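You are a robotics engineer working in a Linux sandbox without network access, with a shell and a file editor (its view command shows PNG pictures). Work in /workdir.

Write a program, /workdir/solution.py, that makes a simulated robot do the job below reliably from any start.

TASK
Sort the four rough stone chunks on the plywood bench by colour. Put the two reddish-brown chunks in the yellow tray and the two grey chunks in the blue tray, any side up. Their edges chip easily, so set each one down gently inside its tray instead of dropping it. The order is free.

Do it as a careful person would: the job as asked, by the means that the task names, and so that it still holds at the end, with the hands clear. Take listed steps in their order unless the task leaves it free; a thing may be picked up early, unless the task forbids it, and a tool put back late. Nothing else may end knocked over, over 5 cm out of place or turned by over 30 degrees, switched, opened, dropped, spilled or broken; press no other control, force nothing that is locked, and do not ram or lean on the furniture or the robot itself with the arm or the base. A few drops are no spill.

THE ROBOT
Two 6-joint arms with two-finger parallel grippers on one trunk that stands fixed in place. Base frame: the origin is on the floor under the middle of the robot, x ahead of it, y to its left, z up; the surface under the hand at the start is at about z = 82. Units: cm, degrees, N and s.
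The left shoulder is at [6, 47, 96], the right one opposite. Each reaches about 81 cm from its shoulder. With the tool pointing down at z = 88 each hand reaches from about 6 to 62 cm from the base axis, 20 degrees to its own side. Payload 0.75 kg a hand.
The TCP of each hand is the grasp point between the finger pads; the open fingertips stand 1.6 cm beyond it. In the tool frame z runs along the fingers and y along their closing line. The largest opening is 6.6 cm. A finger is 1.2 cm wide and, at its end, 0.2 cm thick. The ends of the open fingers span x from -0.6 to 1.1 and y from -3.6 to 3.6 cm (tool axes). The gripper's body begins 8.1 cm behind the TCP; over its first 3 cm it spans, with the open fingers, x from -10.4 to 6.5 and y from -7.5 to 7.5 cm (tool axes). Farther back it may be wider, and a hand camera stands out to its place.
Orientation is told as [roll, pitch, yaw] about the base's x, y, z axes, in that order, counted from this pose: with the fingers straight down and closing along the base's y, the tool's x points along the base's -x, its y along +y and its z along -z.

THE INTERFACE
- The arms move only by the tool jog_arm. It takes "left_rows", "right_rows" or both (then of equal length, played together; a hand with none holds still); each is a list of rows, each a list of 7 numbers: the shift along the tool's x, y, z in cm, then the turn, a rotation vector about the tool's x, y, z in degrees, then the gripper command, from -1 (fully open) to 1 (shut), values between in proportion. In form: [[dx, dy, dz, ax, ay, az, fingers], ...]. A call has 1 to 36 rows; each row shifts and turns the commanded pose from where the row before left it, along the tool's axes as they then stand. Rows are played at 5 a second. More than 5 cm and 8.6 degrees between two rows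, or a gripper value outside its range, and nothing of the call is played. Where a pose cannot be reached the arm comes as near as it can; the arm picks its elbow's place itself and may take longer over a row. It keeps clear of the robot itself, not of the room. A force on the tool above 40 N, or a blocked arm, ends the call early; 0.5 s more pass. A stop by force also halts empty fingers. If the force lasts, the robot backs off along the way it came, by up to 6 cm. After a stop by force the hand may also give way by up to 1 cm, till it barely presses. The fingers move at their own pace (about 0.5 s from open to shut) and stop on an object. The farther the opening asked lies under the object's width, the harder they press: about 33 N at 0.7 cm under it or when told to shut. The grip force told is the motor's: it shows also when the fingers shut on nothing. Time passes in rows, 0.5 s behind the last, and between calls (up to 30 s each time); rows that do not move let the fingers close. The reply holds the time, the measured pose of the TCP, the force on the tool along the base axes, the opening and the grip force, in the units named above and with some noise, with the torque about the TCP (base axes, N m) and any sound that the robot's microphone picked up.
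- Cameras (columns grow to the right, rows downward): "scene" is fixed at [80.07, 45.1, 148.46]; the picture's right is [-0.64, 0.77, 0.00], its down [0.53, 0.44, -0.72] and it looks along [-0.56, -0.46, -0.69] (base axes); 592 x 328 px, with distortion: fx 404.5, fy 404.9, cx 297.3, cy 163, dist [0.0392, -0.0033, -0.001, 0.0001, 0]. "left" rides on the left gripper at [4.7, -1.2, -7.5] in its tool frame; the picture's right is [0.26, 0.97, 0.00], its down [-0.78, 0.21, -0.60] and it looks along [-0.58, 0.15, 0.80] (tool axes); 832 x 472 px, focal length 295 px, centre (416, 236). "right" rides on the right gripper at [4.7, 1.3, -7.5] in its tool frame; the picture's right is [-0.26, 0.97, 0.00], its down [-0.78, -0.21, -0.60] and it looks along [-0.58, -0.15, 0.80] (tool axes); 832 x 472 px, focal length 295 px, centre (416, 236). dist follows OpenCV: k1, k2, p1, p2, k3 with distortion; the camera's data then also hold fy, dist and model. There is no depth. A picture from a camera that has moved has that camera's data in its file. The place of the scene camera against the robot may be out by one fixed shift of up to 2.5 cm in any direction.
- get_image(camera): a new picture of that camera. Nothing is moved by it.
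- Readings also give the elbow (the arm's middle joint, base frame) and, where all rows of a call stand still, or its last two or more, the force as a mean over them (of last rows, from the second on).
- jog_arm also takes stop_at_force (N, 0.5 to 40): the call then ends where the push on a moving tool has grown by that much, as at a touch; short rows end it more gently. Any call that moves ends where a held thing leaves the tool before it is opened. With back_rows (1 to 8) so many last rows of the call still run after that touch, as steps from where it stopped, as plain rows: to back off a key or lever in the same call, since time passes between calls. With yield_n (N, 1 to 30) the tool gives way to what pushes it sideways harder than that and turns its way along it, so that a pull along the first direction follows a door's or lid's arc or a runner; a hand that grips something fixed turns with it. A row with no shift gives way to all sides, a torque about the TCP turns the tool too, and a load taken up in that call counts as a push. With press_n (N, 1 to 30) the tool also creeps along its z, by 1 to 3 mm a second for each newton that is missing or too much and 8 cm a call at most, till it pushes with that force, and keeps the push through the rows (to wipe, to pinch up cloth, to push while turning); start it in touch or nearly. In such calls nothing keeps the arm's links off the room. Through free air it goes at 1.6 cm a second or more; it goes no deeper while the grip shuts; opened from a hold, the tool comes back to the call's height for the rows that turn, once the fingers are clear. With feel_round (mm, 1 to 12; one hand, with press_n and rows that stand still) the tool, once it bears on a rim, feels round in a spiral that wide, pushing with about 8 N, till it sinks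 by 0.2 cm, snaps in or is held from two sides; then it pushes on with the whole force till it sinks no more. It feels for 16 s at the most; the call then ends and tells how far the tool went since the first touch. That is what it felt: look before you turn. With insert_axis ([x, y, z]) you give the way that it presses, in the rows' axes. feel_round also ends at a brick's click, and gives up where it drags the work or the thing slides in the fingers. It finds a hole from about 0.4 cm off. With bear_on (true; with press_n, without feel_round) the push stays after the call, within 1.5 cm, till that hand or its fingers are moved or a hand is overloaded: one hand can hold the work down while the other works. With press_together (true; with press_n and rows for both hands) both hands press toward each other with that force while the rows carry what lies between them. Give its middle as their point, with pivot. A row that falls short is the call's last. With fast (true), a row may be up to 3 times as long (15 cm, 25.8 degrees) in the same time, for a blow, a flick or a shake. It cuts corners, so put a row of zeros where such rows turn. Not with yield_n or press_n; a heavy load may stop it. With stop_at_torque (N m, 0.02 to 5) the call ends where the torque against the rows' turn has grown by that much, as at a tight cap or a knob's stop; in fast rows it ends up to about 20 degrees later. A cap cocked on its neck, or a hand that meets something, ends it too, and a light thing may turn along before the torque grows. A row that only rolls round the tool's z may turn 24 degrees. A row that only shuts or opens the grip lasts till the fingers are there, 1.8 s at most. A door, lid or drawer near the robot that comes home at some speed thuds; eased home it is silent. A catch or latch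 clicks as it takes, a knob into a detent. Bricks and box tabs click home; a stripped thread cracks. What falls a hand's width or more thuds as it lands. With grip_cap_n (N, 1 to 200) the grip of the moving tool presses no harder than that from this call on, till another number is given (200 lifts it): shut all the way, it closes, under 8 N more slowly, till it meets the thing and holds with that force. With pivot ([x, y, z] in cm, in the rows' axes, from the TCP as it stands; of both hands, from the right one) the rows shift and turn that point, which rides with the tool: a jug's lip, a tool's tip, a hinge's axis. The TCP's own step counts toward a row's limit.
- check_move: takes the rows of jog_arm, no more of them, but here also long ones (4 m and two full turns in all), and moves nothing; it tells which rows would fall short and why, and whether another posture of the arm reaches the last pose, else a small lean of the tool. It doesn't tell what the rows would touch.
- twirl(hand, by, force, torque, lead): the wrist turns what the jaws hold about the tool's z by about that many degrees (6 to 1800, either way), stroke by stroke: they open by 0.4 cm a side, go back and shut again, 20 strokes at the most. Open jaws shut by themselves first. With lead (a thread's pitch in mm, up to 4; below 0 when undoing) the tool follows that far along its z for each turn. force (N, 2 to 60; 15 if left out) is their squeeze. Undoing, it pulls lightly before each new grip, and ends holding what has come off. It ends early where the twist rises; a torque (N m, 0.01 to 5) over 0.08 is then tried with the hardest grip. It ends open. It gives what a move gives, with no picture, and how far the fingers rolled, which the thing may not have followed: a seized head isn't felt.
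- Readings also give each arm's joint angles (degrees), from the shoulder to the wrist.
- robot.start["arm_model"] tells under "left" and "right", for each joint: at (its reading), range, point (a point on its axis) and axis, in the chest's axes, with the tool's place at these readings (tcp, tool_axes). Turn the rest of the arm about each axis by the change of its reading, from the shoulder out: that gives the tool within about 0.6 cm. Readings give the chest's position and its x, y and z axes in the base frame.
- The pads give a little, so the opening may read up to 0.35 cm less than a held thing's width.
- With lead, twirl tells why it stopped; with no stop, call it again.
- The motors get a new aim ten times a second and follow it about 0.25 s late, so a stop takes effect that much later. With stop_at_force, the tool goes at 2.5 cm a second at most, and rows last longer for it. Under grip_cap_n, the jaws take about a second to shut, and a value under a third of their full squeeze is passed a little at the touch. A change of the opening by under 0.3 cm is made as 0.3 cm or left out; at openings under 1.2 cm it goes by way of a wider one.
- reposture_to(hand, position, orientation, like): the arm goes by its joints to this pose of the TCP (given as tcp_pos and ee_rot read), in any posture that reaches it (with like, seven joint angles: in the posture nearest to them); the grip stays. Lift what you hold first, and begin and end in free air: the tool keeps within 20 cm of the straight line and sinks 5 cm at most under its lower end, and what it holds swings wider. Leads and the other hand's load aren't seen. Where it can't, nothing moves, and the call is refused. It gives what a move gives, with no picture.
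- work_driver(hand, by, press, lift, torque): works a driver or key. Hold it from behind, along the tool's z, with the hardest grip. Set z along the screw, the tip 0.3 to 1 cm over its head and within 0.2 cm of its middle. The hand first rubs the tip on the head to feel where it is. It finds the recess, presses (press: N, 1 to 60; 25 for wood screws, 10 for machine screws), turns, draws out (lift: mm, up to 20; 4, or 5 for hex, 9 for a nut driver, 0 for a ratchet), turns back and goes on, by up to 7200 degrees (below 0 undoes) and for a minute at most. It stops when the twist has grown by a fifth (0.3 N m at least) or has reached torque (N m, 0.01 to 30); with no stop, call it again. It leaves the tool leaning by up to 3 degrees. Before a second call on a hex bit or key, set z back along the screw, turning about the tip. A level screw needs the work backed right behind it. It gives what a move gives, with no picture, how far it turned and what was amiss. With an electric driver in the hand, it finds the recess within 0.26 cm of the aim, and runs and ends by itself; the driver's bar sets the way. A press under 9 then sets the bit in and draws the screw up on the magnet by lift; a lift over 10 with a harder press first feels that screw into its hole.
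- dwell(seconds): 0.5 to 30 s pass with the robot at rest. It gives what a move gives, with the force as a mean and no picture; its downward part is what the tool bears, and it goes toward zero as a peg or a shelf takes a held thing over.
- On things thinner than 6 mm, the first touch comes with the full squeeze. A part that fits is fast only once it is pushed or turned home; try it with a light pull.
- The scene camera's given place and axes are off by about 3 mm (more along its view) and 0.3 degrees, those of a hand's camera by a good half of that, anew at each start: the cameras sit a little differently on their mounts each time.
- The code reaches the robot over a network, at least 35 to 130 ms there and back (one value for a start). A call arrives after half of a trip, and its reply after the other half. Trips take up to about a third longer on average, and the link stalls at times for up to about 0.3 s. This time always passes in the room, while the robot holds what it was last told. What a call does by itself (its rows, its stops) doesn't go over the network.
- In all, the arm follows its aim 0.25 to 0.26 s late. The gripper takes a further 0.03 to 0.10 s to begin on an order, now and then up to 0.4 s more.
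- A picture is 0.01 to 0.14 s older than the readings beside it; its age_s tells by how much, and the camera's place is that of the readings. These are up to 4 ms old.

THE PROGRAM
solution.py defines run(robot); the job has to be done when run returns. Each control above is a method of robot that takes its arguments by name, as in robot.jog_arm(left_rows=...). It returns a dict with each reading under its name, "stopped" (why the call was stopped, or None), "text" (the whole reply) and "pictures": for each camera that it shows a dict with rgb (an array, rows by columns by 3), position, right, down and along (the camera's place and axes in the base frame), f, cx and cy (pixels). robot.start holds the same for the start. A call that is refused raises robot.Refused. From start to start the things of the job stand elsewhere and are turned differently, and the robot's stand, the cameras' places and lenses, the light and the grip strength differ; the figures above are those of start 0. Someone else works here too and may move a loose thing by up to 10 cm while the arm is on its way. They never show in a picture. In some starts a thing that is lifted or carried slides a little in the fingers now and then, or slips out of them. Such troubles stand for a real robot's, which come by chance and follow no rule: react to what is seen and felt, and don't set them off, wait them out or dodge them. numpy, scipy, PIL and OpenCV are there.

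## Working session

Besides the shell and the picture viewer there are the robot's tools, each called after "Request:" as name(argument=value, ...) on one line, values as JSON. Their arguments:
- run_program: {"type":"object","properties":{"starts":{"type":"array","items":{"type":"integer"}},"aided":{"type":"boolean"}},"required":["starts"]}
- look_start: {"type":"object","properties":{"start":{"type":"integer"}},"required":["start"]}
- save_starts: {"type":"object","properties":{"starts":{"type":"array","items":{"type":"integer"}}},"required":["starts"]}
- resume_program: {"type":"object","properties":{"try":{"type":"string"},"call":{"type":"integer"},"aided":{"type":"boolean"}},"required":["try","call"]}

Start 0 reads:
time_s: 0.0
left_tcp_pos: [36.11, 34.3, 105.84]
left_ee_rot: [0.3, 0.5, -0.1]
left_ft_force: [0.1, 0.4, -0.4]
left_torque: [0.02, -0.08, 0.01]
left_finger_gap: 6.59
left_gripper_force: 0.1
left_joint angles: [22.9, -5.8, 0.0, 97.0, 0.0, 89.4, 22.7]
left_elbow: [8.69, 45.91, 126.4]
right_tcp_pos: [35.36, -2.04, 99.98]
right_ee_rot: [-0.7, 0.4, 0.0]
right_ft_force: [-0.8, -0.9, -1.2]
right_torque: [0.04, 0.03, -0.01]
right_finger_gap: 6.59
right_gripper_force: 0.1
right_joint angles: [56.9, 42.2, 0.0, 36.8, 0.0, 101.8, 56.8]
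right_elbow: [19.4, -26.41, 114.2]
chest position: [-0.01, -0.01, 96.0]
chest axes: [[1.0, -0.0002, 0.0], [0.0002, 1.0, 0.0], [0.0, 0.0, 1.0]]
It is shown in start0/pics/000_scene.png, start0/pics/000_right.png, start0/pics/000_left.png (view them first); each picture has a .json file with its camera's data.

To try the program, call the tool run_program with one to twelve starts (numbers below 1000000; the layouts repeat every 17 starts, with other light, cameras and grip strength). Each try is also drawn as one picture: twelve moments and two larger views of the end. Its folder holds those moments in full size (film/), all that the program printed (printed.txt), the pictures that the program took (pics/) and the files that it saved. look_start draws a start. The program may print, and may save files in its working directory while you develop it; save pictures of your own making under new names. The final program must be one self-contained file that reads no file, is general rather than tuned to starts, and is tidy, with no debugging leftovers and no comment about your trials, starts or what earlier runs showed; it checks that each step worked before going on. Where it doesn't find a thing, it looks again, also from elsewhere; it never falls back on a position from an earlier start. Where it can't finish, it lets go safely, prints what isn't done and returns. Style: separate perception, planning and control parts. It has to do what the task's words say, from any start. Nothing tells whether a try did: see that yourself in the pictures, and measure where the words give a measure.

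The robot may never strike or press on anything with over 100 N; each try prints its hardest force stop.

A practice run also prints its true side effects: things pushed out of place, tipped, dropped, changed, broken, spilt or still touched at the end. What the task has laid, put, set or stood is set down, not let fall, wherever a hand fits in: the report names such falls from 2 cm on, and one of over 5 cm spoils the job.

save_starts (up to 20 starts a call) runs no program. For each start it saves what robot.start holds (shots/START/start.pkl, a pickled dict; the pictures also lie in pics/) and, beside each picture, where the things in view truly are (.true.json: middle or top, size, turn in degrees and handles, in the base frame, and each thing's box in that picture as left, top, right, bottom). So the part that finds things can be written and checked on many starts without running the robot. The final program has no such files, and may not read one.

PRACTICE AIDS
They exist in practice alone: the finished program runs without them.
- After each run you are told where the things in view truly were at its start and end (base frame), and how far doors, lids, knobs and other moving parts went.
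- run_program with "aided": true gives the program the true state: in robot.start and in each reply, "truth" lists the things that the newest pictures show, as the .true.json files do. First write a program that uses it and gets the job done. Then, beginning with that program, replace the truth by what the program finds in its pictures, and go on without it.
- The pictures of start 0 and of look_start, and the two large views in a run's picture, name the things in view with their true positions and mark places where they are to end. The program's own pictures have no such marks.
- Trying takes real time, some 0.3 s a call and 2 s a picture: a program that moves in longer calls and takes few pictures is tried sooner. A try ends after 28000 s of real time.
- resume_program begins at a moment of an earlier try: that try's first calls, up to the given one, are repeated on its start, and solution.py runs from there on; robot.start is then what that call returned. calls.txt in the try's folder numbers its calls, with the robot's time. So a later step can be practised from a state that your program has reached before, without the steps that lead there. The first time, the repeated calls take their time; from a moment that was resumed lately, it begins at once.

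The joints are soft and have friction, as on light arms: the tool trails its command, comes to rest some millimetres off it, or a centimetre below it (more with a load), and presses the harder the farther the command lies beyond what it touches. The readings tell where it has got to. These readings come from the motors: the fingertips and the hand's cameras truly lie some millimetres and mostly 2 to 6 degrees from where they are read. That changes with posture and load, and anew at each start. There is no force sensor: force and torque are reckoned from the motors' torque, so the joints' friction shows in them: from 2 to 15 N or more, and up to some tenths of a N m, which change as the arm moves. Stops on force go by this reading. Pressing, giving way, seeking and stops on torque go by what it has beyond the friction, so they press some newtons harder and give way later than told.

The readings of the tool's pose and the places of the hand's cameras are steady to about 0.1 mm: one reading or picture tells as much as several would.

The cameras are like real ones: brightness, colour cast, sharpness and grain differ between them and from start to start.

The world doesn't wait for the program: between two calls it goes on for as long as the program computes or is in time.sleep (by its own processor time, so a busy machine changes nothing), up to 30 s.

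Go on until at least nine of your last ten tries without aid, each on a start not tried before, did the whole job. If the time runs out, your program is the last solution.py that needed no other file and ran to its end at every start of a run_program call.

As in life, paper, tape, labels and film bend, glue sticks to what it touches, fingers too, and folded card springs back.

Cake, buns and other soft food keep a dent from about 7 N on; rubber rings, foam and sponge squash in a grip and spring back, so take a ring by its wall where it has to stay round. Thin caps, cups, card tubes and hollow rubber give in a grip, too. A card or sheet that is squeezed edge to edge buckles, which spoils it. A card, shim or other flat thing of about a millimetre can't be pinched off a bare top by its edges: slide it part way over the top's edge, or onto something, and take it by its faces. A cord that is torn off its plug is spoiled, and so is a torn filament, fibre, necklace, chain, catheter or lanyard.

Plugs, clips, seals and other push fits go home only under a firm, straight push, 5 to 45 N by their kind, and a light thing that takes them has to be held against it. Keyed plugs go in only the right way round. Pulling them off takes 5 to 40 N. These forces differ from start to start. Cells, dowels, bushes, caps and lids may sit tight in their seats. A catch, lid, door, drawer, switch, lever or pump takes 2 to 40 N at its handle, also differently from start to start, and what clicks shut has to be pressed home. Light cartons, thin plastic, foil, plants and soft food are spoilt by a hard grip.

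```bash
cd /workdir; ls -laR . | head -50; cat start0/pics/*.json; nproc; python3 -V
```

```text
.:
total 16
drwxr-xr-x  4 agent agent 4096 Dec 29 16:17 .
drwxr-xr-x 22 root  root  4096 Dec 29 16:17 ..
drwxr-xr-x  2 agent agent 4096 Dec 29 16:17 pics
drwxr-xr-x  3 agent agent 4096 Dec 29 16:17 start0

./pics:
total 8
drwxr-xr-x 2 agent agent 4096 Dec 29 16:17 .
drwxr-xr-x 4 agent agent 4096 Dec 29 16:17 ..

./start0:
total 12
drwxr-xr-x 3 agent agent 4096 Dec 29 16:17 .
drwxr-xr-x 4 agent agent 4096 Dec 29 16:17 ..
drwxr-xr-x 2 agent agent 4096 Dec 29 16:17 pics

./start0/pics:
total 1412
drwxr-xr-x 2 agent agent   4096 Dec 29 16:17 .
drwxr-xr-x 3 agent agent   4096 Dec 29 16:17 ..
-rw-r--r-- 1 agent agent    196 Jan  1  1970 000_left.json
-rw-r--r-- 1 agent agent 584473 Jan  1  1970 000_left.png
-rw-r--r-- 1 agent agent    196 Jan  1  1970 000_right.json
-rw-r--r-- 1 agent agent 530744 Jan  1  1970 000_right.png
-rw-r--r-- 1 agent agent    272 Jan  1  1970 000_scene.json
-rw-r--r-- 1 agent agent 305969 Jan  1  1970 000_scene.png
{"position": [31.44, 33.05, 113.38], "right": [-0.2556, 0.9668, 0.0054], "down": [0.7806, 0.2031, 0.5912], "along": [0.5704, 0.1553, -0.8066], "f": 294.9, "cx": 416.0, "cy": 236.0, "age_s": 0.046}{"position": [30.69, -0.7, 107.48], "right": [0.2545, 0.9669, -0.0152], "down": [0.7794, -0.1958, 0.595], "along": [0.5724, -0.1633, -0.8036], "f": 294.9, "cx": 416.0, "cy": 236.0, "age_s": 0.029}{"position": [80.07, 45.1, 148.46], "right": [-0.6382, 0.7699, 0.0], "down": [0.5304, 0.4397, -0.7249], "along": [-0.558, -0.4626, -0.6889], "f": 404.5, "cx": 297.3, "cy": 163.0, "fy": 404.9, "dist": [0.0392, -0.0033, -0.001, 0.0001, 0], "model": "radial", "age_s": 0.041}2
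Python 3.13.15
```

View /workdir/start0/pics/000_scene.png

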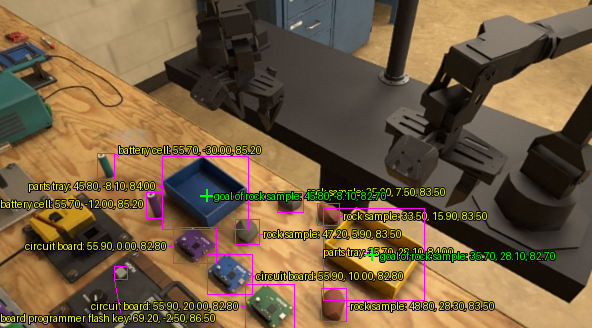

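View /workdir/start0/pics/000_right.png

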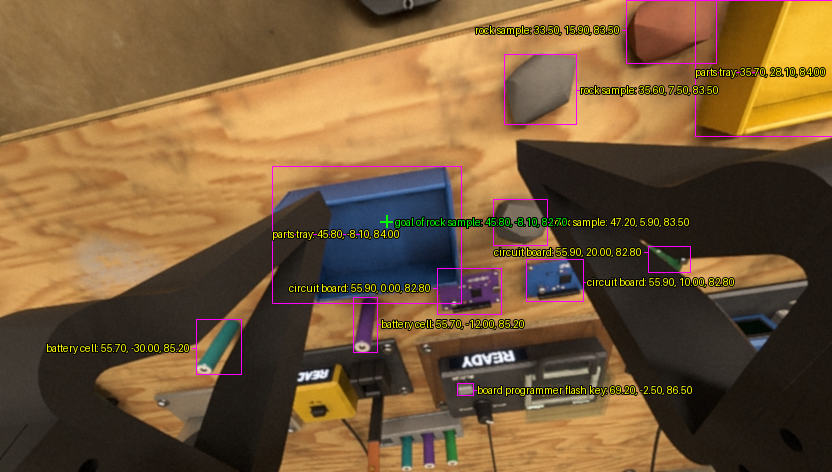

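View /workdir/start0/pics/000_left.png

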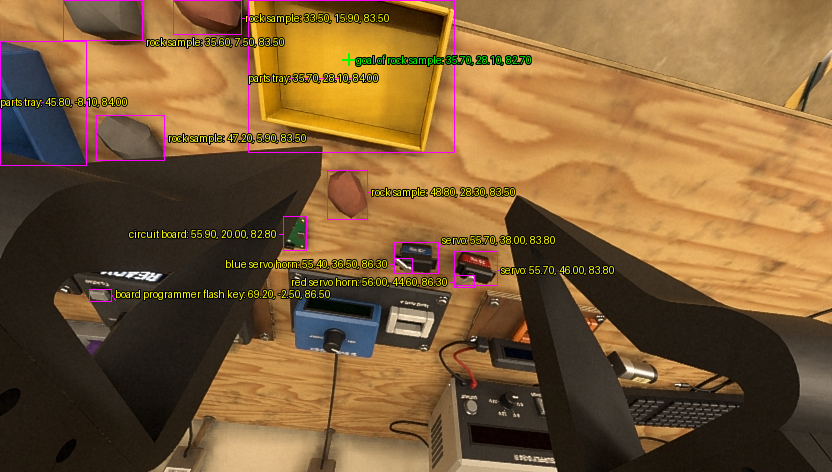

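Request:
save_starts(starts=[0,1,2,3,4,5,6,7,8,9,10,11,12,13,14,15,16])

```text
shots/0: start.pkl, pics/000_scene.true.json, pics/000_right.true.json, pics/000_left.true.json
shots/1: start.pkl, pics/000_scene.true.json, pics/000_right.true.json, pics/000_left.true.json
shots/2: start.pkl, pics/000_scene.true.json, pics/000_right.true.json, pics/000_left.true.json
shots/3: start.pkl, pics/000_scene.true.json, pics/000_right.true.json, pics/000_left.true.json
shots/4: start.pkl, pics/000_scene.true.json, pics/000_right.true.json, pics/000_left.true.json
shots/5: start.pkl, pics/000_scene.true.json, pics/000_right.true.json, pics/000_left.true.json
shots/6: start.pkl, pics/000_scene.true.json, pics/000_right.true.json, pics/000_left.true.json
shots/7: start.pkl, pics/000_scene.true.json, pics/000_right.true.json, pics/000_left.true.json
shots/8: start.pkl, pics/000_scene.true.json, pics/000_right.true.json, pics/000_left.true.json
shots/9: start.pkl, pics/000_scene.true.json, pics/000_right.true.json, pics/000_left.true.json
shots/10: start.pkl, pics/000_scene.true.json, pics/000_right.true.json, pics/000_left.true.json
shots/11: start.pkl, pics/000_scene.true.json, pics/000_right.true.json, pics/000_left.true.json
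shots/12: start.pkl, pics/000_scene.true.json, pics/000_right.true.json, pics/000_left.true.json
shots/13: start.pkl, pics/000_scene.true.json, pics/000_right.true.json, pics/000_left.true.json
shots/14: start.pkl, pics/000_scene.true.json, pics/000_right.true.json, pics/000_left.true.json
shots/15: start.pkl, pics/000_scene.true.json, pics/000_right.true.json, pics/000_left.true.json
shots/16: start.pkl, pics/000_scene.true.json, pics/000_right.true.json, pics/000_left.true.json
```

```bash
cd /workdir; ls -R shots/0; cat shots/0/pics/000_scene.true.json; echo; python3 -c "
import pickle,numpy as np
s=pickle.load(open('shots/0/start.pkl','rb'))
for k,v in s.items():
    if k=='pictures':
        for c,p in v.items(): print(c,{a:(b if a!='rgb' else b.shape) for a,b in p.items()})
    else: print(k,':',v)
"; pip list 2>/dev/null
```

```text
shots/0:
pics
start.pkl

shots/0/pics:
000_left.json
000_left.png
000_left.true.json
000_right.json
000_right.png
000_right.true.json
000_scene.json
000_scene.png
000_scene.true.json
{"time_s": 0.0, "things": [{"name": "rock sample", "centre": [33.5, 15.9, 83.5], "size": [5.6, 4.3, 3.1], "yaw": 84.0, "tilt": 0, "foot_top_z": [82.0, 85.1], "box": [317, 203, 339, 225]}, {"name": "parts tray", "centre": [35.7, 28.1, 84.0], "size": [15.0, 11.0, 4.0], "yaw": -89.0, "tilt": 0, "foot_top_z": [82.0, 86.0], "box": [323, 208, 424, 300]}, {"name": "rock sample", "centre": [35.6, 7.5, 83.5], "size": [5.3, 4.6, 3.0], "yaw": -73.0, "tilt": 0, "foot_top_z": [82.0, 85.0], "box": [277, 191, 303, 212]}, {"name": "parts tray", "centre": [45.8, -8.1, 84.0], "size": [15.0, 11.0, 4.0], "yaw": -92.0, "tilt": 0, "foot_top_z": [82.0, 86.0], "box": [162, 156, 248, 229]}, {"name": "rock sample", "centre": [48.8, 28.3, 83.5], "size": [5.4, 4.2, 3.0], "yaw": -149.0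, "tilt": 0, "foot_top_z": [82.0, 85.0], "box": [321, 288, 346, 321]}, {"name": "rock sample", "centre": [47.2, 5.9, 83.5], "size": [5.4, 4.3, 3.0], "yaw": 68.0, "tilt": 0, "foot_top_z": [82.0, 85.0], "box": [235, 219, 259, 244]}, {"name": "battery cell", "centre": [55.7, -12.0, 85.2], "size": [1.8, 1.8, 6.5], "yaw": -70.0, "tilt": 0, "foot_top_z": [82.0, 88.5], "box": [146, 192, 162, 218]}, {"name": "circuit board", "centre": [55.9, 0.0, 82.8], "size": [7.0, 5.0, 1.6], "yaw": -89.0, "tilt": 0, "foot_top_z": [82.0, 83.6], "box": [173, 227, 216, 263]}, {"name": "blue servo horn", "centre": [55.4, 36.5, 86.3], "moves": "turns", "axis": [0.0, 0.0, 1.0], "pivot": [55.8, 37.0, 86.0], "now": -40.0, "shut_open": [-80.0, 80.0]}, {"name": "servo", "centre": [55.7, 38.0, 83.8], "size": [5.4, 2.0, 3.7], "yaw": -86.0, "tilt": 0, "foot_top_z": [82.0, 85.7]}, {"name": "red servo horn", "centre": [56.0, 44.6, 86.3], "moves": "turns", "axis": [0.0, 0.0, 1.0], "pivot": [55.6, 45.0, 86.0], "now": 50.0, "shut_open": [-80.0, 80.0]}, {"name": "circuit board", "centre": [55.9, 10.0, 82.8], "size": [7.0, 5.0, 1.6], "yaw": -90.0, "tilt": 0, "foot_top_z": [82.0, 83.6], "box": [207, 254, 252, 294]}, {"name": "servo", "centre": [55.7, 46.0, 83.8], "size": [5.4, 2.0, 3.7], "yaw": -96.0, "tilt": 0, "foot_top_z": [82.0, 85.7]}, {"name": "circuit board", "centre": [55.9, 20.0, 82.8], "size": [7.0, 5.0, 1.6], "yaw": -92.0, "tilt": 0, "foot_top_z": [82.0, 83.6], "box": [245, 284, 294, 329]}, {"name": "board programmer flash key", "centre": [69.2, -2.5, 86.5], "moves": "slides", "axis": [0.0, 0.0, -1.0], "now": -0.0, "shut_open": [0.0, 0.3], "box": [114, 266, 127, 279]}, {"name": "battery cell", "centre": [55.7, -30.0, 85.2], "size": [1.8, 1.8, 6.5], "yaw": -70.0, "tilt": 0, "foot_top_z": [82.0, 88.5], "box":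 [97, 153, 114, 179]}]}
stopped : None
text : time_s: 0.0
left_tcp_pos: [36.11, 34.3, 105.84]
left_ee_rot: [0.3, 0.5, -0.1]
left_ft_force: [0.1, 0.4, -0.4]
left_torque: [0.02, -0.08, 0.01]
left_finger_gap: 6.59
left_gripper_force: 0.1
left_joint angles: [22.9, -5.8, 0.0, 97.0, 0.0, 89.4, 22.7]
left_elbow: [8.69, 45.91, 126.4]
right_tcp_pos: [35.36, -2.04, 99.98]
right_ee_rot: [-0.7, 0.4, 0.0]
right_ft_force: [-0.8, -0.9, -1.2]
right_torque: [0.04, 0.03, -0.01]
right_finger_gap: 6.59
right_gripper_force: 0.1
right_joint angles: [56.9, 42.2, 0.0, 36.8, 0.0, 101.8, 56.8]
right_elbow: [19.4, -26.41, 114.2]
chest position: [-0.01, -0.01, 96.0]
chest axes: [[1.0, -0.0002, 0.0], [0.0002, 1.0, 0.0], [0.0, 0.0, 1.0]]
time_s : 0.0
left_tcp_pos : [36.11, 34.3, 105.84]
left_ee_rot : [0.3, 0.5, -0.1]
left_ft_force : [0.1, 0.4, -0.4]
left_torque : [0.02, -0.08, 0.01]
left_finger_gap : 6.59
left_gripper_force : 0.1
left_joint angles : [22.9, -5.8, 0.0, 97.0, 0.0, 89.4, 22.7]
left_elbow : [8.69, 45.91, 126.4]
right_tcp_pos : [35.36, -2.04, 99.98]
right_ee_rot : [-0.7, 0.4, 0.0]
right_ft_force : [-0.8, -0.9, -1.2]
right_torque : [0.04, 0.03, -0.01]
right_finger_gap : 6.59
right_gripper_force : 0.1
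right_joint angles : [56.9, 42.2, 0.0, 36.8, 0.0, 101.8, 56.8]
right_elbow : [19.4, -26.41, 114.2]
chest position : [-0.01, -0.01, 96.0]
chest axes : [[1.0, -0.0002, 0.0], [0.0002, 1.0, 0.0], [0.0, 0.0, 1.0]]
scene {'position': array([ 80.07,  45.1 , 148.46]), 'right': array([-0.6382,  0.7699,  0.    ]), 'down': array([ 0.5304,  0.4397, -0.7249]), 'along': array([-0.558 , -0.4626, -0.6889]), 'f': 404.5, 'cx': 297.3, 'cy': 163.0, 'fy': 404.9, 'dist': array([ 0.0392, -0.0033, -0.001 ,  0.0001,  0.    ]), 'model': 'radial', 'age_s': 0.041, 'rgb': (328, 592, 3)}
right {'position': array([ 30.69,  -0.7 , 107.48]), 'right': array([ 0.2545,  0.9669, -0.0152]), 'down': array([ 0.7794, -0.1958,  0.595 ]), 'along': array([ 0.5724, -0.1633, -0.8036]), 'f': 294.9, 'cx': 416.0, 'cy': 236.0, 'age_s': 0.029, 'rgb': (472, 832, 3)}
left {'position': array([ 31.44,  33.05, 113.38]), 'right': array([-0.2556,  0.9668,  0.0054]), 'down': array([0.7806, 0.2031, 0.5912]), 'along': array([ 0.5704,  0.1553, -0.8066]), 'f': 294.9, 'cx': 416.0, 'cy': 236.0, 'age_s': 0.046, 'rgb': (472, 832, 3)}
arm_model : {'left': {'at': [22.89, -5.81, 0.0, 97.03, -0.05, 89.41, 22.75], 'range': [[-175.0, 175.0], [-104.0, 70.0], [0.0, 0.0], [2.0, 178.0], [-175.0, 175.0], [-105.0, 126.0], [-175.0, 175.0]], 'point': [[6.0, 47.0, -4.8], [6.0, 47.0, 0.0], [6.0, 47.0, 0.0], [8.66, 45.88, 30.45], [27.08, 38.1, 30.02], [36.29, 34.21, 29.81], [36.19, 34.26, 19.33]], 'axis': [[0.0, 0.0, -1.0], [0.389, 0.9212, 0.0], [0.0, 0.0, 0.0], [0.389, 0.9212, 0.0], [-0.921, 0.3889, 0.0214], [0.389, 0.9212, 0.0008], [0.0099, -0.0051, 0.9999]], 'slides': [False, False, False, False, False, False, False], 'tcp': [36.1, 34.31, 9.83], 'tool_axes': [[-1.0, 0.0017, 0.0091], [0.0018, 1.0, 0.0051], [-0.0091, 0.0051, -0.9999]]}, 'right': {'at':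 [56.86, 42.18, 0.0, 36.84, -0.03, 101.84, 56.82], 'range': [[-175.0, 175.0], [-104.0, 70.0], [0.0, 0.0], [2.0, 178.0], [-175.0, 175.0], [-105.0, 126.0], [-175.0, 175.0]], 'point': [[6.0, -47.0, -4.81], [6.0, -47.0, 0.0], [6.0, -47.0, 0.0], [19.42, -26.44, 18.23], [30.16, -10.0, 22.04], [35.52, -1.78, 23.95], [35.44, -1.91, 13.48]], 'axis': [[0.0, 0.0, 1.0], [-0.8374, 0.5466, 0.0], [0.0, 0.0, 0.0], [-0.8374, 0.5466, 0.0], [0.5366, 0.822, 0.1906], [-0.8373, 0.5467, -0.0005], [-0.0078, -0.0128, -0.9999]], 'slides': [False, False, False, False, False, False, False], 'tcp': [35.37, -2.03, 3.98], 'tool_axes': [[-1.0, 0.0002, 0.007], [0.0001, 0.9999, -0.0128], [-0.007, -0.0128, -0.9999]]}}
```

```bash
cd /workdir; cat > show.py <<'E'
import pickle,json,numpy as np,cv2,sys
ims=[]
for i in range(17):
    s=pickle.load(open(f'shots/{i}/start.pkl','rb'))
    th={}
    for c in ['scene','left','right']:
        for t in json.load(open(f'shots/{i}/pics/000_{c}.true.json'))['things']:
            th[(t['name'],tuple(t['centre']))]=t
    print('---',i,s['left_tcp_pos'],s['left_ee_rot'],s['right_tcp_pos'],s['right_ee_rot'],s['chest position'],s['pictures']['scene']['position'],s['pictures']['scene']['f'],s['pictures']['left']['f'],s['pictures']['scene']['rgb'].shape,s['pictures']['left']['rgb'].shape)
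    for t in sorted(th.values(),key=lambda t:t['name']):
        if t['name'] in('rock sample','parts tray'): print('   ',t['name'],t['centre'],t['size'],t['yaw'],t['tilt'],t['foot_top_z'])
    print('    others',[(t['name'],t['centre']) for t in th.values() if t['name'] not in('rock sample','parts tray') and t['centre'][0]<60])
    ims.append(s['pictures']['scene']['rgb'])
ims.append(ims[0]*0)
for k in range(2):
    cv2.imwrite(f'/tmp/sc{k}.png',np.vstack([np.hstack(ims[9*k+3*r:9*k+3*r+3]) for r in range(3)])[:,:,::-1])
E
python3 show.py
```

```text
--- 0 [36.11, 34.3, 105.84] [0.3, 0.5, -0.1] [35.36, -2.04, 99.98] [-0.7, 0.4, 0.0] [-0.01, -0.01, 96.0] [ 80.07  45.1  148.46] 404.5 294.9 (328, 592, 3) (472, 832, 3)
    parts tray [35.7, 28.1, 84.0] [15.0, 11.0, 4.0] -89.0 0 [82.0, 86.0]
    parts tray [45.8, -8.1, 84.0] [15.0, 11.0, 4.0] -92.0 0 [82.0, 86.0]
    rock sample [33.5, 15.9, 83.5] [5.6, 4.3, 3.1] 84.0 0 [82.0, 85.1]
    rock sample [35.6, 7.5, 83.5] [5.3, 4.6, 3.0] -73.0 0 [82.0, 85.0]
    rock sample [48.8, 28.3, 83.5] [5.4, 4.2, 3.0] -149.0 0 [82.0, 85.0]
    rock sample [47.2, 5.9, 83.5] [5.4, 4.3, 3.0] 68.0 0 [82.0, 85.0]
    others [('battery cell', [55.7, -12.0, 85.2]), ('circuit board', [55.9, 0.0, 82.8]), ('blue servo horn', [55.4, 36.5, 86.3]), ('servo', [55.7, 38.0, 83.8]), ('red servo horn', [56.0, 44.6, 86.3]), ('circuit board', [55.9, 10.0, 82.8]), ('servo', [55.7, 46.0, 83.8]), ('circuit board', [55.9, 20.0, 82.8]), ('battery cell', [55.7, -30.0, 85.2])]
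--- 1 [35.81, 21.62, 106.04] [0.4, 0.5, -0.1] [28.29, -6.44, 107.24] [-0.6, 0.3, 0.0] [-0.0, 0.01, 95.98] [ 74.17  46.66 157.1 ] 438.5 294.9 (328, 592, 3) (472, 832, 3)
    parts tray [40.5, 25.3, 84.0] [15.0, 11.0, 4.0] -64.0 0 [82.0, 86.0]
    parts tray [46.0, -22.4, 84.0] [15.0, 11.0, 4.0] 154.0 0 [82.0, 86.0]
    rock sample [33.1, 11.2, 83.5] [5.6, 4.3, 3.1] -109.0 0 [82.0, 85.1]
    rock sample [37.1, 1.4, 83.5] [5.3, 4.6, 3.0] 11.0 0 [82.0, 85.0]
    rock sample [45.9, 11.3, 83.5] [5.4, 4.2, 3.0] 159.0 0 [82.0, 85.0]
    rock sample [46.7, -0.5, 83.5] [5.4, 4.3, 3.0] 39.0 0 [82.0, 85.0]
    others [('blue servo horn', [58.7, 30.4, 86.3]), ('servo', [59.0, 31.9, 83.8]), ('circuit board', [59.2, 13.9, 82.8]), ('red servo horn', [59.3, 38.5, 86.3]), ('servo', [59.0, 39.9, 83.8]), ('circuit board', [59.2, 3.9, 82.8]), ('battery cell', [59.0, -18.1, 85.2]), ('circuit board', [59.2, -6.1, 82.8])]
--- 2 [42.87, 30.8, 103.99] [0.3, 0.6, -0.1] [34.05, -9.73, 104.54] [-0.6, 0.5, 0.1] [-0.01, -0.01, 96.01] [-23.52  49.6  148.52] 438.5 294.9 (328, 592, 3) (472, 832, 3)
    parts tray [43.6, 32.3, 84.0] [15.0, 11.0, 4.0] -58.0 0 [82.0, 86.0]
    parts tray [41.6, -23.9, 84.0] [15.0, 11.0, 4.0] -19.0 0 [82.0, 86.0]
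    rock sample [38.9, 11.1, 83.5] [5.6, 4.3, 3.1] -128.0 0 [82.0, 85.1]
    rock sample [34.5, -3.0, 83.5] [5.3, 4.6, 3.0] 153.0 0 [82.0, 85.0]
    rock sample [48.4, 12.3, 83.5] [5.4, 4.2, 3.0] 96.0 0 [82.0, 85.0]
    rock sample [43.7, 3.7, 83.5] [5.4, 4.3, 3.0] 170.0 0 [82.0, 85.0]
    others [('blue servo horn', [54.7, 31.5, 86.3]), ('red servo horn', [55.3, 39.6, 86.3]), ('servo', [55.0, 33.0, 83.8]), ('servo', [55.0, 41.0, 83.8]), ('battery cell', [55.0, -17.0, 85.2]), ('circuit board', [55.2, 15.0, 82.8]), ('circuit board', [55.2, -5.0, 82.8]), ('circuit board', [55.2, 5.0, 82.8]), ('battery cell', [55.0, -35.0, 85.2])]
--- 3 [32.16, 14.85, 102.45] [0.5, 0.4, -0.1] [33.48, -11.39, 100.19] [-0.5, 0.4, 0.1] [-0.01, 0.01, 96.0] [ 94.7   47.43 181.5 ] 438.5 294.9 (328, 592, 3) (472, 832, 3)
    parts tray [39.5, 24.2, 84.0] [15.0, 11.0, 4.0] -6.0 0 [82.0, 86.0]
    parts tray [38.9, -21.7, 84.0] [15.0, 11.0, 4.0] 57.0 0 [82.0, 86.0]
    rock sample [33.4, 0.2, 83.5] [5.6, 4.3, 3.1] -165.0 0 [82.0, 85.1]
    rock sample [34.2, -6.9, 83.5] [5.3, 4.6, 3.0] -177.0 0 [82.0, 85.0]
    rock sample [45.6, 7.6, 83.5] [5.4, 4.2, 3.0] 28.0 0 [82.0, 85.0]
    rock sample [42.0, -3.0, 83.5] [5.4, 4.3, 3.0] 101.0 0 [82.0, 85.0]
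    others [('battery cell', [55.3, -17.0, 85.2]), ('circuit board', [55.5, -5.0, 82.8]), ('circuit board', [55.5, 15.0, 82.8]), ('circuit board', [55.5, 5.0, 82.8]), ('blue servo horn', [55.0, 31.5, 86.3]), ('servo', [55.3, 33.0, 83.8]), ('battery cell', [55.3, -35.0, 85.2])]
--- 4 [32.89, 13.08, 100.21] [0.6, 0.3, -0.1] [31.02, -17.24, 111.59] [-0.6, 0.3, 0.0] [-0.01, 0.01, 96.0] [ 80.32  53.56 141.47] 425.2 294.9 (328, 592, 3) (472, 832, 3)
    parts tray [46.6, 25.9, 84.0] [15.0, 11.0, 4.0] -82.0 0 [82.0, 86.0]
    parts tray [42.8, -24.4, 84.0] [15.0, 11.0, 4.0] -121.0 0 [82.0, 86.0]
    rock sample [33.3, -1.6, 83.5] [5.6, 4.3, 3.1] -101.0 0 [82.0, 85.1]
    rock sample [35.8, -9.4, 83.5] [5.3, 4.6, 3.0] 58.0 0 [82.0, 85.0]
    rock sample [40.6, 13.2, 83.5] [5.4, 4.2, 3.0] 148.0 0 [82.0, 85.0]
    rock sample [45.1, -9.8, 83.5] [5.4, 4.3, 3.0] -151.0 0 [82.0, 85.0]
    others [('blue servo horn', [58.7, 24.8, 86.3]), ('circuit board', [59.2, 8.3, 82.8]), ('servo', [59.0, 26.3, 83.8]), ('circuit board', [59.2, -1.7, 82.8]), ('red servo horn', [59.3, 32.9, 86.3]), ('servo', [59.0, 34.3, 83.8]), ('battery cell', [59.0, -23.7, 85.2]), ('circuit board', [59.2, -11.7, 82.8])]
--- 5 [34.47, 7.98, 100.06] [0.6, 0.5, -0.1] [42.64, -36.77, 105.44] [-0.3, 0.5, 0.1] [0.01, 0.01, 96.02] [ 98.61  39.54 186.46] 438.5 294.9 (328, 592, 3) (472, 832, 3)
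    parts tray [39.8, 17.1, 84.0] [15.0, 11.0, 4.0] 153.0 0 [82.0, 86.0]
    parts tray [43.4, -39.2, 84.0] [15.0, 11.0, 4.0] -171.0 0 [82.0, 86.0]
    rock sample [43.6, -6.2, 83.5] [5.6, 4.3, 3.1] -114.0 0 [82.0, 85.1]
    rock sample [39.8, -16.8, 83.5] [5.3, 4.6, 3.0] -168.0 0 [82.0, 85.0]
    rock sample [52.3, -6.5, 83.5] [5.4, 4.2, 3.0] 12.0 0 [82.0, 85.0]
    rock sample [48.1, -18.0, 83.5] [5.4, 4.3, 3.0] 92.0 0 [82.0, 85.0]
    others [('battery cell', [59.0, -31.6, 85.2]), ('battery cell', [59.0, -49.6, 85.2]), ('blue servo horn', [58.7, 16.9, 86.3]), ('servo', [59.0, 18.4, 83.8]), ('circuit board', [59.2, 0.4, 82.8]), ('circuit board', [59.2, -19.6, 82.8]), ('red servo horn', [59.3, 25.0, 86.3]), ('servo', [59.0, 26.4, 83.8])]
--- 6 [35.85, 21.5, 103.42] [0.4, 0.5, -0.1] [34.07, -9.43, 103.58] [-0.5, 0.4, 0.0] [0.0, -0.01, 96.0] [ 92.59 -15.41 151.74] 427.4 294.9 (328, 592, 3) (472, 832, 3)
    parts tray [45.2, 30.1, 84.0] [15.0, 11.0, 4.0] 67.0 0 [82.0, 86.0]
    parts tray [43.9, -14.3, 84.0] [15.0, 11.0, 4.0] 33.0 0 [82.0, 86.0]
    rock sample [42.8, 12.2, 83.5] [5.6, 4.3, 3.1] -97.0 0 [82.0, 85.1]
    rock sample [41.2, 2.1, 83.5] [5.3, 4.6, 3.0] -97.0 0 [82.0, 85.0]
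    rock sample [50.2, 13.1, 83.5] [5.4, 4.2, 3.0] -166.0 0 [82.0, 85.0]
    rock sample [55.6, 6.2, 83.5] [5.4, 4.3, 3.0] 160.0 0 [82.0, 85.0]
    others []
--- 7 [34.19, 24.16, 106.35] [0.3, 0.4, -0.1] [33.85, -10.29, 100.1] [-0.6, 0.4, 0.1] [-0.0, -0.02, 96.0] [ 96.83 -62.59 170.84] 438.5 294.9 (328, 592, 3) (472, 832, 3)
    parts tray [39.6, 29.8, 84.0] [15.0, 11.0, 4.0] 122.0 0 [82.0, 86.0]
    parts tray [39.2, -24.6, 84.0] [15.0, 11.0, 4.0] 5.0 0 [82.0, 86.0]
    rock sample [42.5, 15.6, 83.5] [5.6, 4.3, 3.1] 33.0 0 [82.0, 85.1]
    rock sample [34.8, 3.6, 83.5] [5.3, 4.6, 3.0] -140.0 0 [82.0, 85.0]
    rock sample [34.0, 11.9, 83.5] [5.4, 4.2, 3.0] -132.0 0 [82.0, 85.0]
    rock sample [47.0, -6.6, 83.5] [5.4, 4.3, 3.0] -136.0 0 [82.0, 85.0]
    others [('circuit board', [55.4, -10.0, 82.8]), ('battery cell', [55.2, -22.0, 85.2]), ('blue servo horn', [54.9, 26.5, 86.3]), ('circuit board', [55.4, 0.0, 82.8]), ('servo', [55.2, 28.0, 83.8]), ('red servo horn', [55.5, 34.6, 86.3]), ('servo', [55.2, 36.0, 83.8]), ('circuit board', [55.4, 10.0, 82.8]), ('battery cell', [55.2, -40.0, 85.2])]
--- 8 [33.22, 12.32, 100.2] [0.5, 0.4, 0.0] [32.67, -13.65, 104.05] [-0.6, 0.4, 0.0] [-0.01, -0.01, 96.0] [ 79.41  27.52 155.29] 438.5 294.9 (328, 592, 3) (472, 832, 3)
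    parts tray [38.3, 22.5, 84.0] [15.0, 11.0, 4.0] -42.0 0 [82.0, 86.0]
    parts tray [40.0, -22.5, 84.0] [15.0, 11.0, 4.0] 90.0 0 [82.0, 86.0]
    rock sample [36.1, 6.1, 83.5] [5.6, 4.3, 3.1] 128.0 0 [82.0, 85.1]
    rock sample [35.4, -2.5, 83.5] [5.3, 4.6, 3.0] -107.0 0 [82.0, 85.0]
    rock sample [44.4, 3.7, 83.5] [5.4, 4.2, 3.0] -172.0 0 [82.0, 85.0]
    rock sample [46.6, -3.7, 83.5] [5.4, 4.3, 3.0] 38.0 0 [82.0, 85.0]
    others [('circuit board', [54.3, 10.0, 82.8]), ('blue servo horn', [53.8, 26.5, 86.3]), ('battery cell', [54.1, -22.0, 85.2]), ('circuit board', [54.3, 0.0, 82.8]), ('circuit board', [54.3, -10.0, 82.8]), ('servo', [54.1, 28.0, 83.8]), ('red servo horn', [54.4, 34.6, 86.3]), ('servo', [54.1, 36.0, 83.8]), ('battery cell', [54.1, -40.0, 85.2])]
--- 9 [31.38, 16.39, 110.97] [0.5, 0.5, -0.1] [28.08, -7.28, 106.54] [-0.7, 0.4, 0.1] [-0.0, -0.01, 95.99] [ 84.35  44.25 153.52] 438.5 294.9 (328, 592, 3) (472, 832, 3)
    parts tray [37.4, 33.4, 84.0] [15.0, 11.0, 4.0] 69.0 0 [82.0, 86.0]
    parts tray [44.3, -18.3, 84.0] [15.0, 11.0, 4.0] 80.0 0 [82.0, 86.0]
    rock sample [35.2, 8.6, 83.5] [5.6, 4.3, 3.1] 22.0 0 [82.0, 85.1]
    rock sample [37.0, 0.8, 83.5] [5.3, 4.6, 3.0] -56.0 0 [82.0, 85.0]
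    rock sample [46.6, 12.4, 83.5] [5.4, 4.2, 3.0] 14.0 0 [82.0, 85.0]
    rock sample [48.1, 2.3, 83.5] [5.4, 4.3, 3.0] -85.0 0 [82.0, 85.0]
    others [('battery cell', [55.4, -17.0, 85.2]), ('circuit board', [55.6, -5.0, 82.8]), ('blue servo horn', [55.1, 31.5, 86.3]), ('circuit board', [55.6, 15.0, 82.8]), ('circuit board', [55.6, 5.0, 82.8]), ('servo', [55.4, 33.0, 83.8]), ('red servo horn', [55.7, 39.6, 86.3]), ('servo', [55.4, 41.0, 83.8]), ('battery cell', [55.4, -35.0, 85.2])]
--- 10 [38.67, 23.12, 102.44] [0.4, 0.5, -0.1] [34.19, -9.15, 103.29] [-0.6, 0.5, 0.1] [0.01, 0.01, 96.01] [ 69.92 -38.22 161.53] 318.6 294.9 (328, 592, 3) (472, 832, 3)
    parts tray [46.5, 36.5, 84.0] [15.0, 11.0, 4.0] -139.0 0 [82.0, 86.0]
    parts tray [50.9, -18.6, 84.0] [15.0, 11.0, 4.0] 3.0 0 [82.0, 86.0]
    rock sample [44.8, 9.2, 83.5] [5.6, 4.3, 3.1] -80.0 0 [82.0, 85.1]
    rock sample [37.8, -4.9, 83.5] [5.3, 4.6, 3.0] -93.0 0 [82.0, 85.0]
    rock sample [54.1, 14.1, 83.5] [5.4, 4.2, 3.0] 0.0 0 [82.0, 85.0]
    rock sample [56.4, 8.0, 83.5] [5.4, 4.3, 3.0] -2.0 0 [82.0, 85.0]
    others []
--- 11 [33.52, 11.47, 100.13] [0.7, 0.5, -0.1] [31.13, -16.9, 110.1] [-0.5, 0.3, 0.1] [-0.0, -0.01, 96.02] [ 39.17 -73.99 140.55] 395.2 294.9 (328, 592, 3) (472, 832, 3)
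    parts tray [37.9, 18.3, 84.0] [15.0, 11.0, 4.0] 65.0 0 [82.0, 86.0]
    parts tray [44.6, -27.3, 84.0] [15.0, 11.0, 4.0] 91.0 0 [82.0, 86.0]
    rock sample [33.8, 3.9, 83.5] [5.6, 4.3, 3.1] 2.0 0 [82.0, 85.1]
    rock sample [37.8, -2.8, 83.5] [5.3, 4.6, 3.0] -159.0 0 [82.0, 85.0]
    rock sample [46.6, 3.8, 83.5] [5.4, 4.2, 3.0] -140.0 0 [82.0, 85.0]
    rock sample [45.6, -6.7, 83.5] [5.4, 4.3, 3.0] -76.0 0 [82.0, 85.0]
    others [('circuit board', [55.1, 10.0, 82.8]), ('blue servo horn', [54.6, 26.5, 86.3]), ('circuit board', [55.1, 0.0, 82.8]), ('servo', [54.9, 28.0, 83.8]), ('battery cell', [54.9, -22.0, 85.2]), ('circuit board', [55.1, -10.0, 82.8]), ('servo', [54.9, 36.0, 83.8]), ('battery cell', [54.9, -40.0, 85.2])]
--- 12 [27.49, 9.36, 105.47] [0.6, 0.4, -0.1] [36.21, -20.99, 104.83] [-0.5, 0.4, 0.0] [0.0, 0.0, 96.01] [100.42  54.28 167.82] 438.5 294.9 (328, 592, 3) (472, 832, 3)
    parts tray [49.1, 16.6, 84.0] [15.0, 11.0, 4.0] -11.0 0 [82.0, 86.0]
    parts tray [42.6, -20.4, 84.0] [15.0, 11.0, 4.0] -171.0 0 [82.0, 86.0]
    rock sample [44.7, 3.2, 83.5] [5.6, 4.3, 3.1] 165.0 0 [82.0, 85.1]
    rock sample [38.4, -9.1, 83.5] [5.3, 4.6, 3.0] -84.0 0 [82.0, 85.0]
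    rock sample [56.6, 6.1, 83.5] [5.4, 4.2, 3.0] 1.0 0 [82.0, 85.0]
    rock sample [56.6, -2.7, 83.5] [5.4, 4.3, 3.0] -118.0 0 [82.0, 85.0]
    others []
--- 13 [44.31, 33.03, 103.96] [0.3, 0.7, -0.1] [27.44, -9.3, 107.27] [-0.6, 0.4, 0.0] [-0.0, -0.0, 96.0] [ 77.58  -1.59 168.15] 438.5 294.9 (328, 592, 3) (472, 832, 3)
    parts tray [38.5, 35.9, 84.0] [15.0, 11.0, 4.0] 121.0 0 [82.0, 86.0]
    parts tray [39.3, -20.0, 84.0] [15.0, 11.0, 4.0] -169.0 0 [82.0, 86.0]
    rock sample [36.4, 12.6, 83.5] [5.6, 4.3, 3.1] -6.0 0 [82.0, 85.1]
    rock sample [34.7, 2.1, 83.5] [5.3, 4.6, 3.0] -101.0 0 [82.0, 85.0]
    rock sample [45.0, 7.1, 83.5] [5.4, 4.2, 3.0] 178.0 0 [82.0, 85.0]
    rock sample [45.3, -4.4, 83.5] [5.4, 4.3, 3.0] 73.0 0 [82.0, 85.0]
    others [('blue servo horn', [51.5, 31.5, 86.3]), ('red servo horn', [52.1, 39.6, 86.3]), ('servo', [51.8, 33.0, 83.8]), ('servo', [51.8, 41.0, 83.8]), ('circuit board', [52.0, 15.0, 82.8]), ('battery cell', [51.8, -17.0, 85.2]), ('circuit board', [52.0, -5.0, 82.8]), ('circuit board', [52.0, 5.0, 82.8])]
--- 14 [34.98, 23.01, 107.71] [0.4, 0.4, 0.0] [34.67, -7.05, 102.17] [-0.6, 0.5, 0.1] [-0.01, 0.0, 96.0] [ 65.76  50.17 161.19] 343.3 294.9 (328, 592, 3) (472, 832, 3)
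    parts tray [46.8, 33.0, 84.0] [15.0, 11.0, 4.0] 97.0 0 [82.0, 86.0]
    parts tray [40.1, -16.9, 84.0] [15.0, 11.0, 4.0] -41.0 0 [82.0, 86.0]
    rock sample [33.7, 8.3, 83.5] [5.6, 4.3, 3.1] -2.0 0 [82.0, 85.1]
    rock sample [37.1, -1.9, 83.5] [5.3, 4.6, 3.0] 33.0 0 [82.0, 85.0]
    rock sample [43.8, 12.4, 83.5] [5.4, 4.2, 3.0] -84.0 0 [82.0, 85.0]
    rock sample [45.2, -1.7, 83.5] [5.4, 4.3, 3.0] -84.0 0 [82.0, 85.0]
    others [('battery cell', [56.0, -17.0, 85.2]), ('circuit board', [56.2, -5.0, 82.8]), ('blue servo horn', [55.7, 31.5, 86.3]), ('circuit board', [56.2, 5.0, 82.8]), ('servo', [56.0, 33.0, 83.8]), ('circuit board', [56.2, 15.0, 82.8]), ('red servo horn', [56.3, 39.6, 86.3]), ('servo', [56.0, 41.0, 83.8]), ('battery cell', [56.0, -35.0, 85.2])]
--- 15 [26.0, 12.87, 109.65] [0.7, 0.3, -0.1] [33.82, -10.5, 102.18] [-0.6, 0.4, 0.1] [0.01, 0.0, 96.01] [ 78.77 -42.96 147.37] 369.3 294.9 (328, 592, 3) (472, 832, 3)
    parts tray [45.9, 32.7, 84.0] [15.0, 11.0, 4.0] -27.0 0 [82.0, 86.0]
    parts tray [41.1, -20.5, 84.0] [15.0, 11.0, 4.0] 100.0 0 [82.0, 86.0]
    rock sample [46.6, 7.8, 83.5] [5.6, 4.3, 3.1] -93.0 0 [82.0, 85.1]
    rock sample [35.9, 0.6, 83.5] [5.3, 4.6, 3.0] -140.0 0 [82.0, 85.0]
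    rock sample [47.0, 15.3, 83.5] [5.4, 4.2, 3.0] -73.0 0 [82.0, 85.0]
    rock sample [47.7, -2.2, 83.5] [5.4, 4.3, 3.0] -177.0 0 [82.0, 85.0]
    others [('battery cell', [59.0, -19.1, 85.2]), ('circuit board', [59.2, -7.1, 82.8]), ('circuit board', [59.2, 2.9, 82.8]), ('circuit board', [59.2, 12.9, 82.8]), ('blue servo horn', [58.7, 29.4, 86.3])]
--- 16 [26.19, 12.6, 107.74] [0.6, 0.2, -0.1] [33.7, -10.86, 100.13] [-0.7, 0.3, 0.0] [0.0, 0.02, 96.0] [102.27  45.28 187.27] 438.5 294.9 (328, 592, 3) (472, 832, 3)
    parts tray [38.6, 26.2, 84.0] [15.0, 11.0, 4.0] -6.0 0 [82.0, 86.0]
    parts tray [47.8, -29.1, 84.0] [15.0, 11.0, 4.0] 57.0 0 [82.0, 86.0]
    rock sample [42.0, 4.1, 83.5] [5.6, 4.3, 3.1] -70.0 0 [82.0, 85.1]
    rock sample [39.7, -4.8, 83.5] [5.3, 4.6, 3.0] -170.0 0 [82.0, 85.0]
    rock sample [50.5, 8.5, 83.5] [5.4, 4.2, 3.0] 107.0 0 [82.0, 85.0]
    rock sample [49.9, -1.0, 83.5] [5.4, 4.3, 3.0] -151.0 0 [82.0, 85.0]
    others [('battery cell', [59.0, -20.0, 85.2]), ('circuit board', [59.2, -8.0, 82.8]), ('circuit board', [59.2, 2.0, 82.8]), ('circuit board', [59.2, 12.0, 82.8]), ('battery cell', [59.0, -38.0, 85.2]), ('blue servo horn', [58.7, 28.5, 86.3])]
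```

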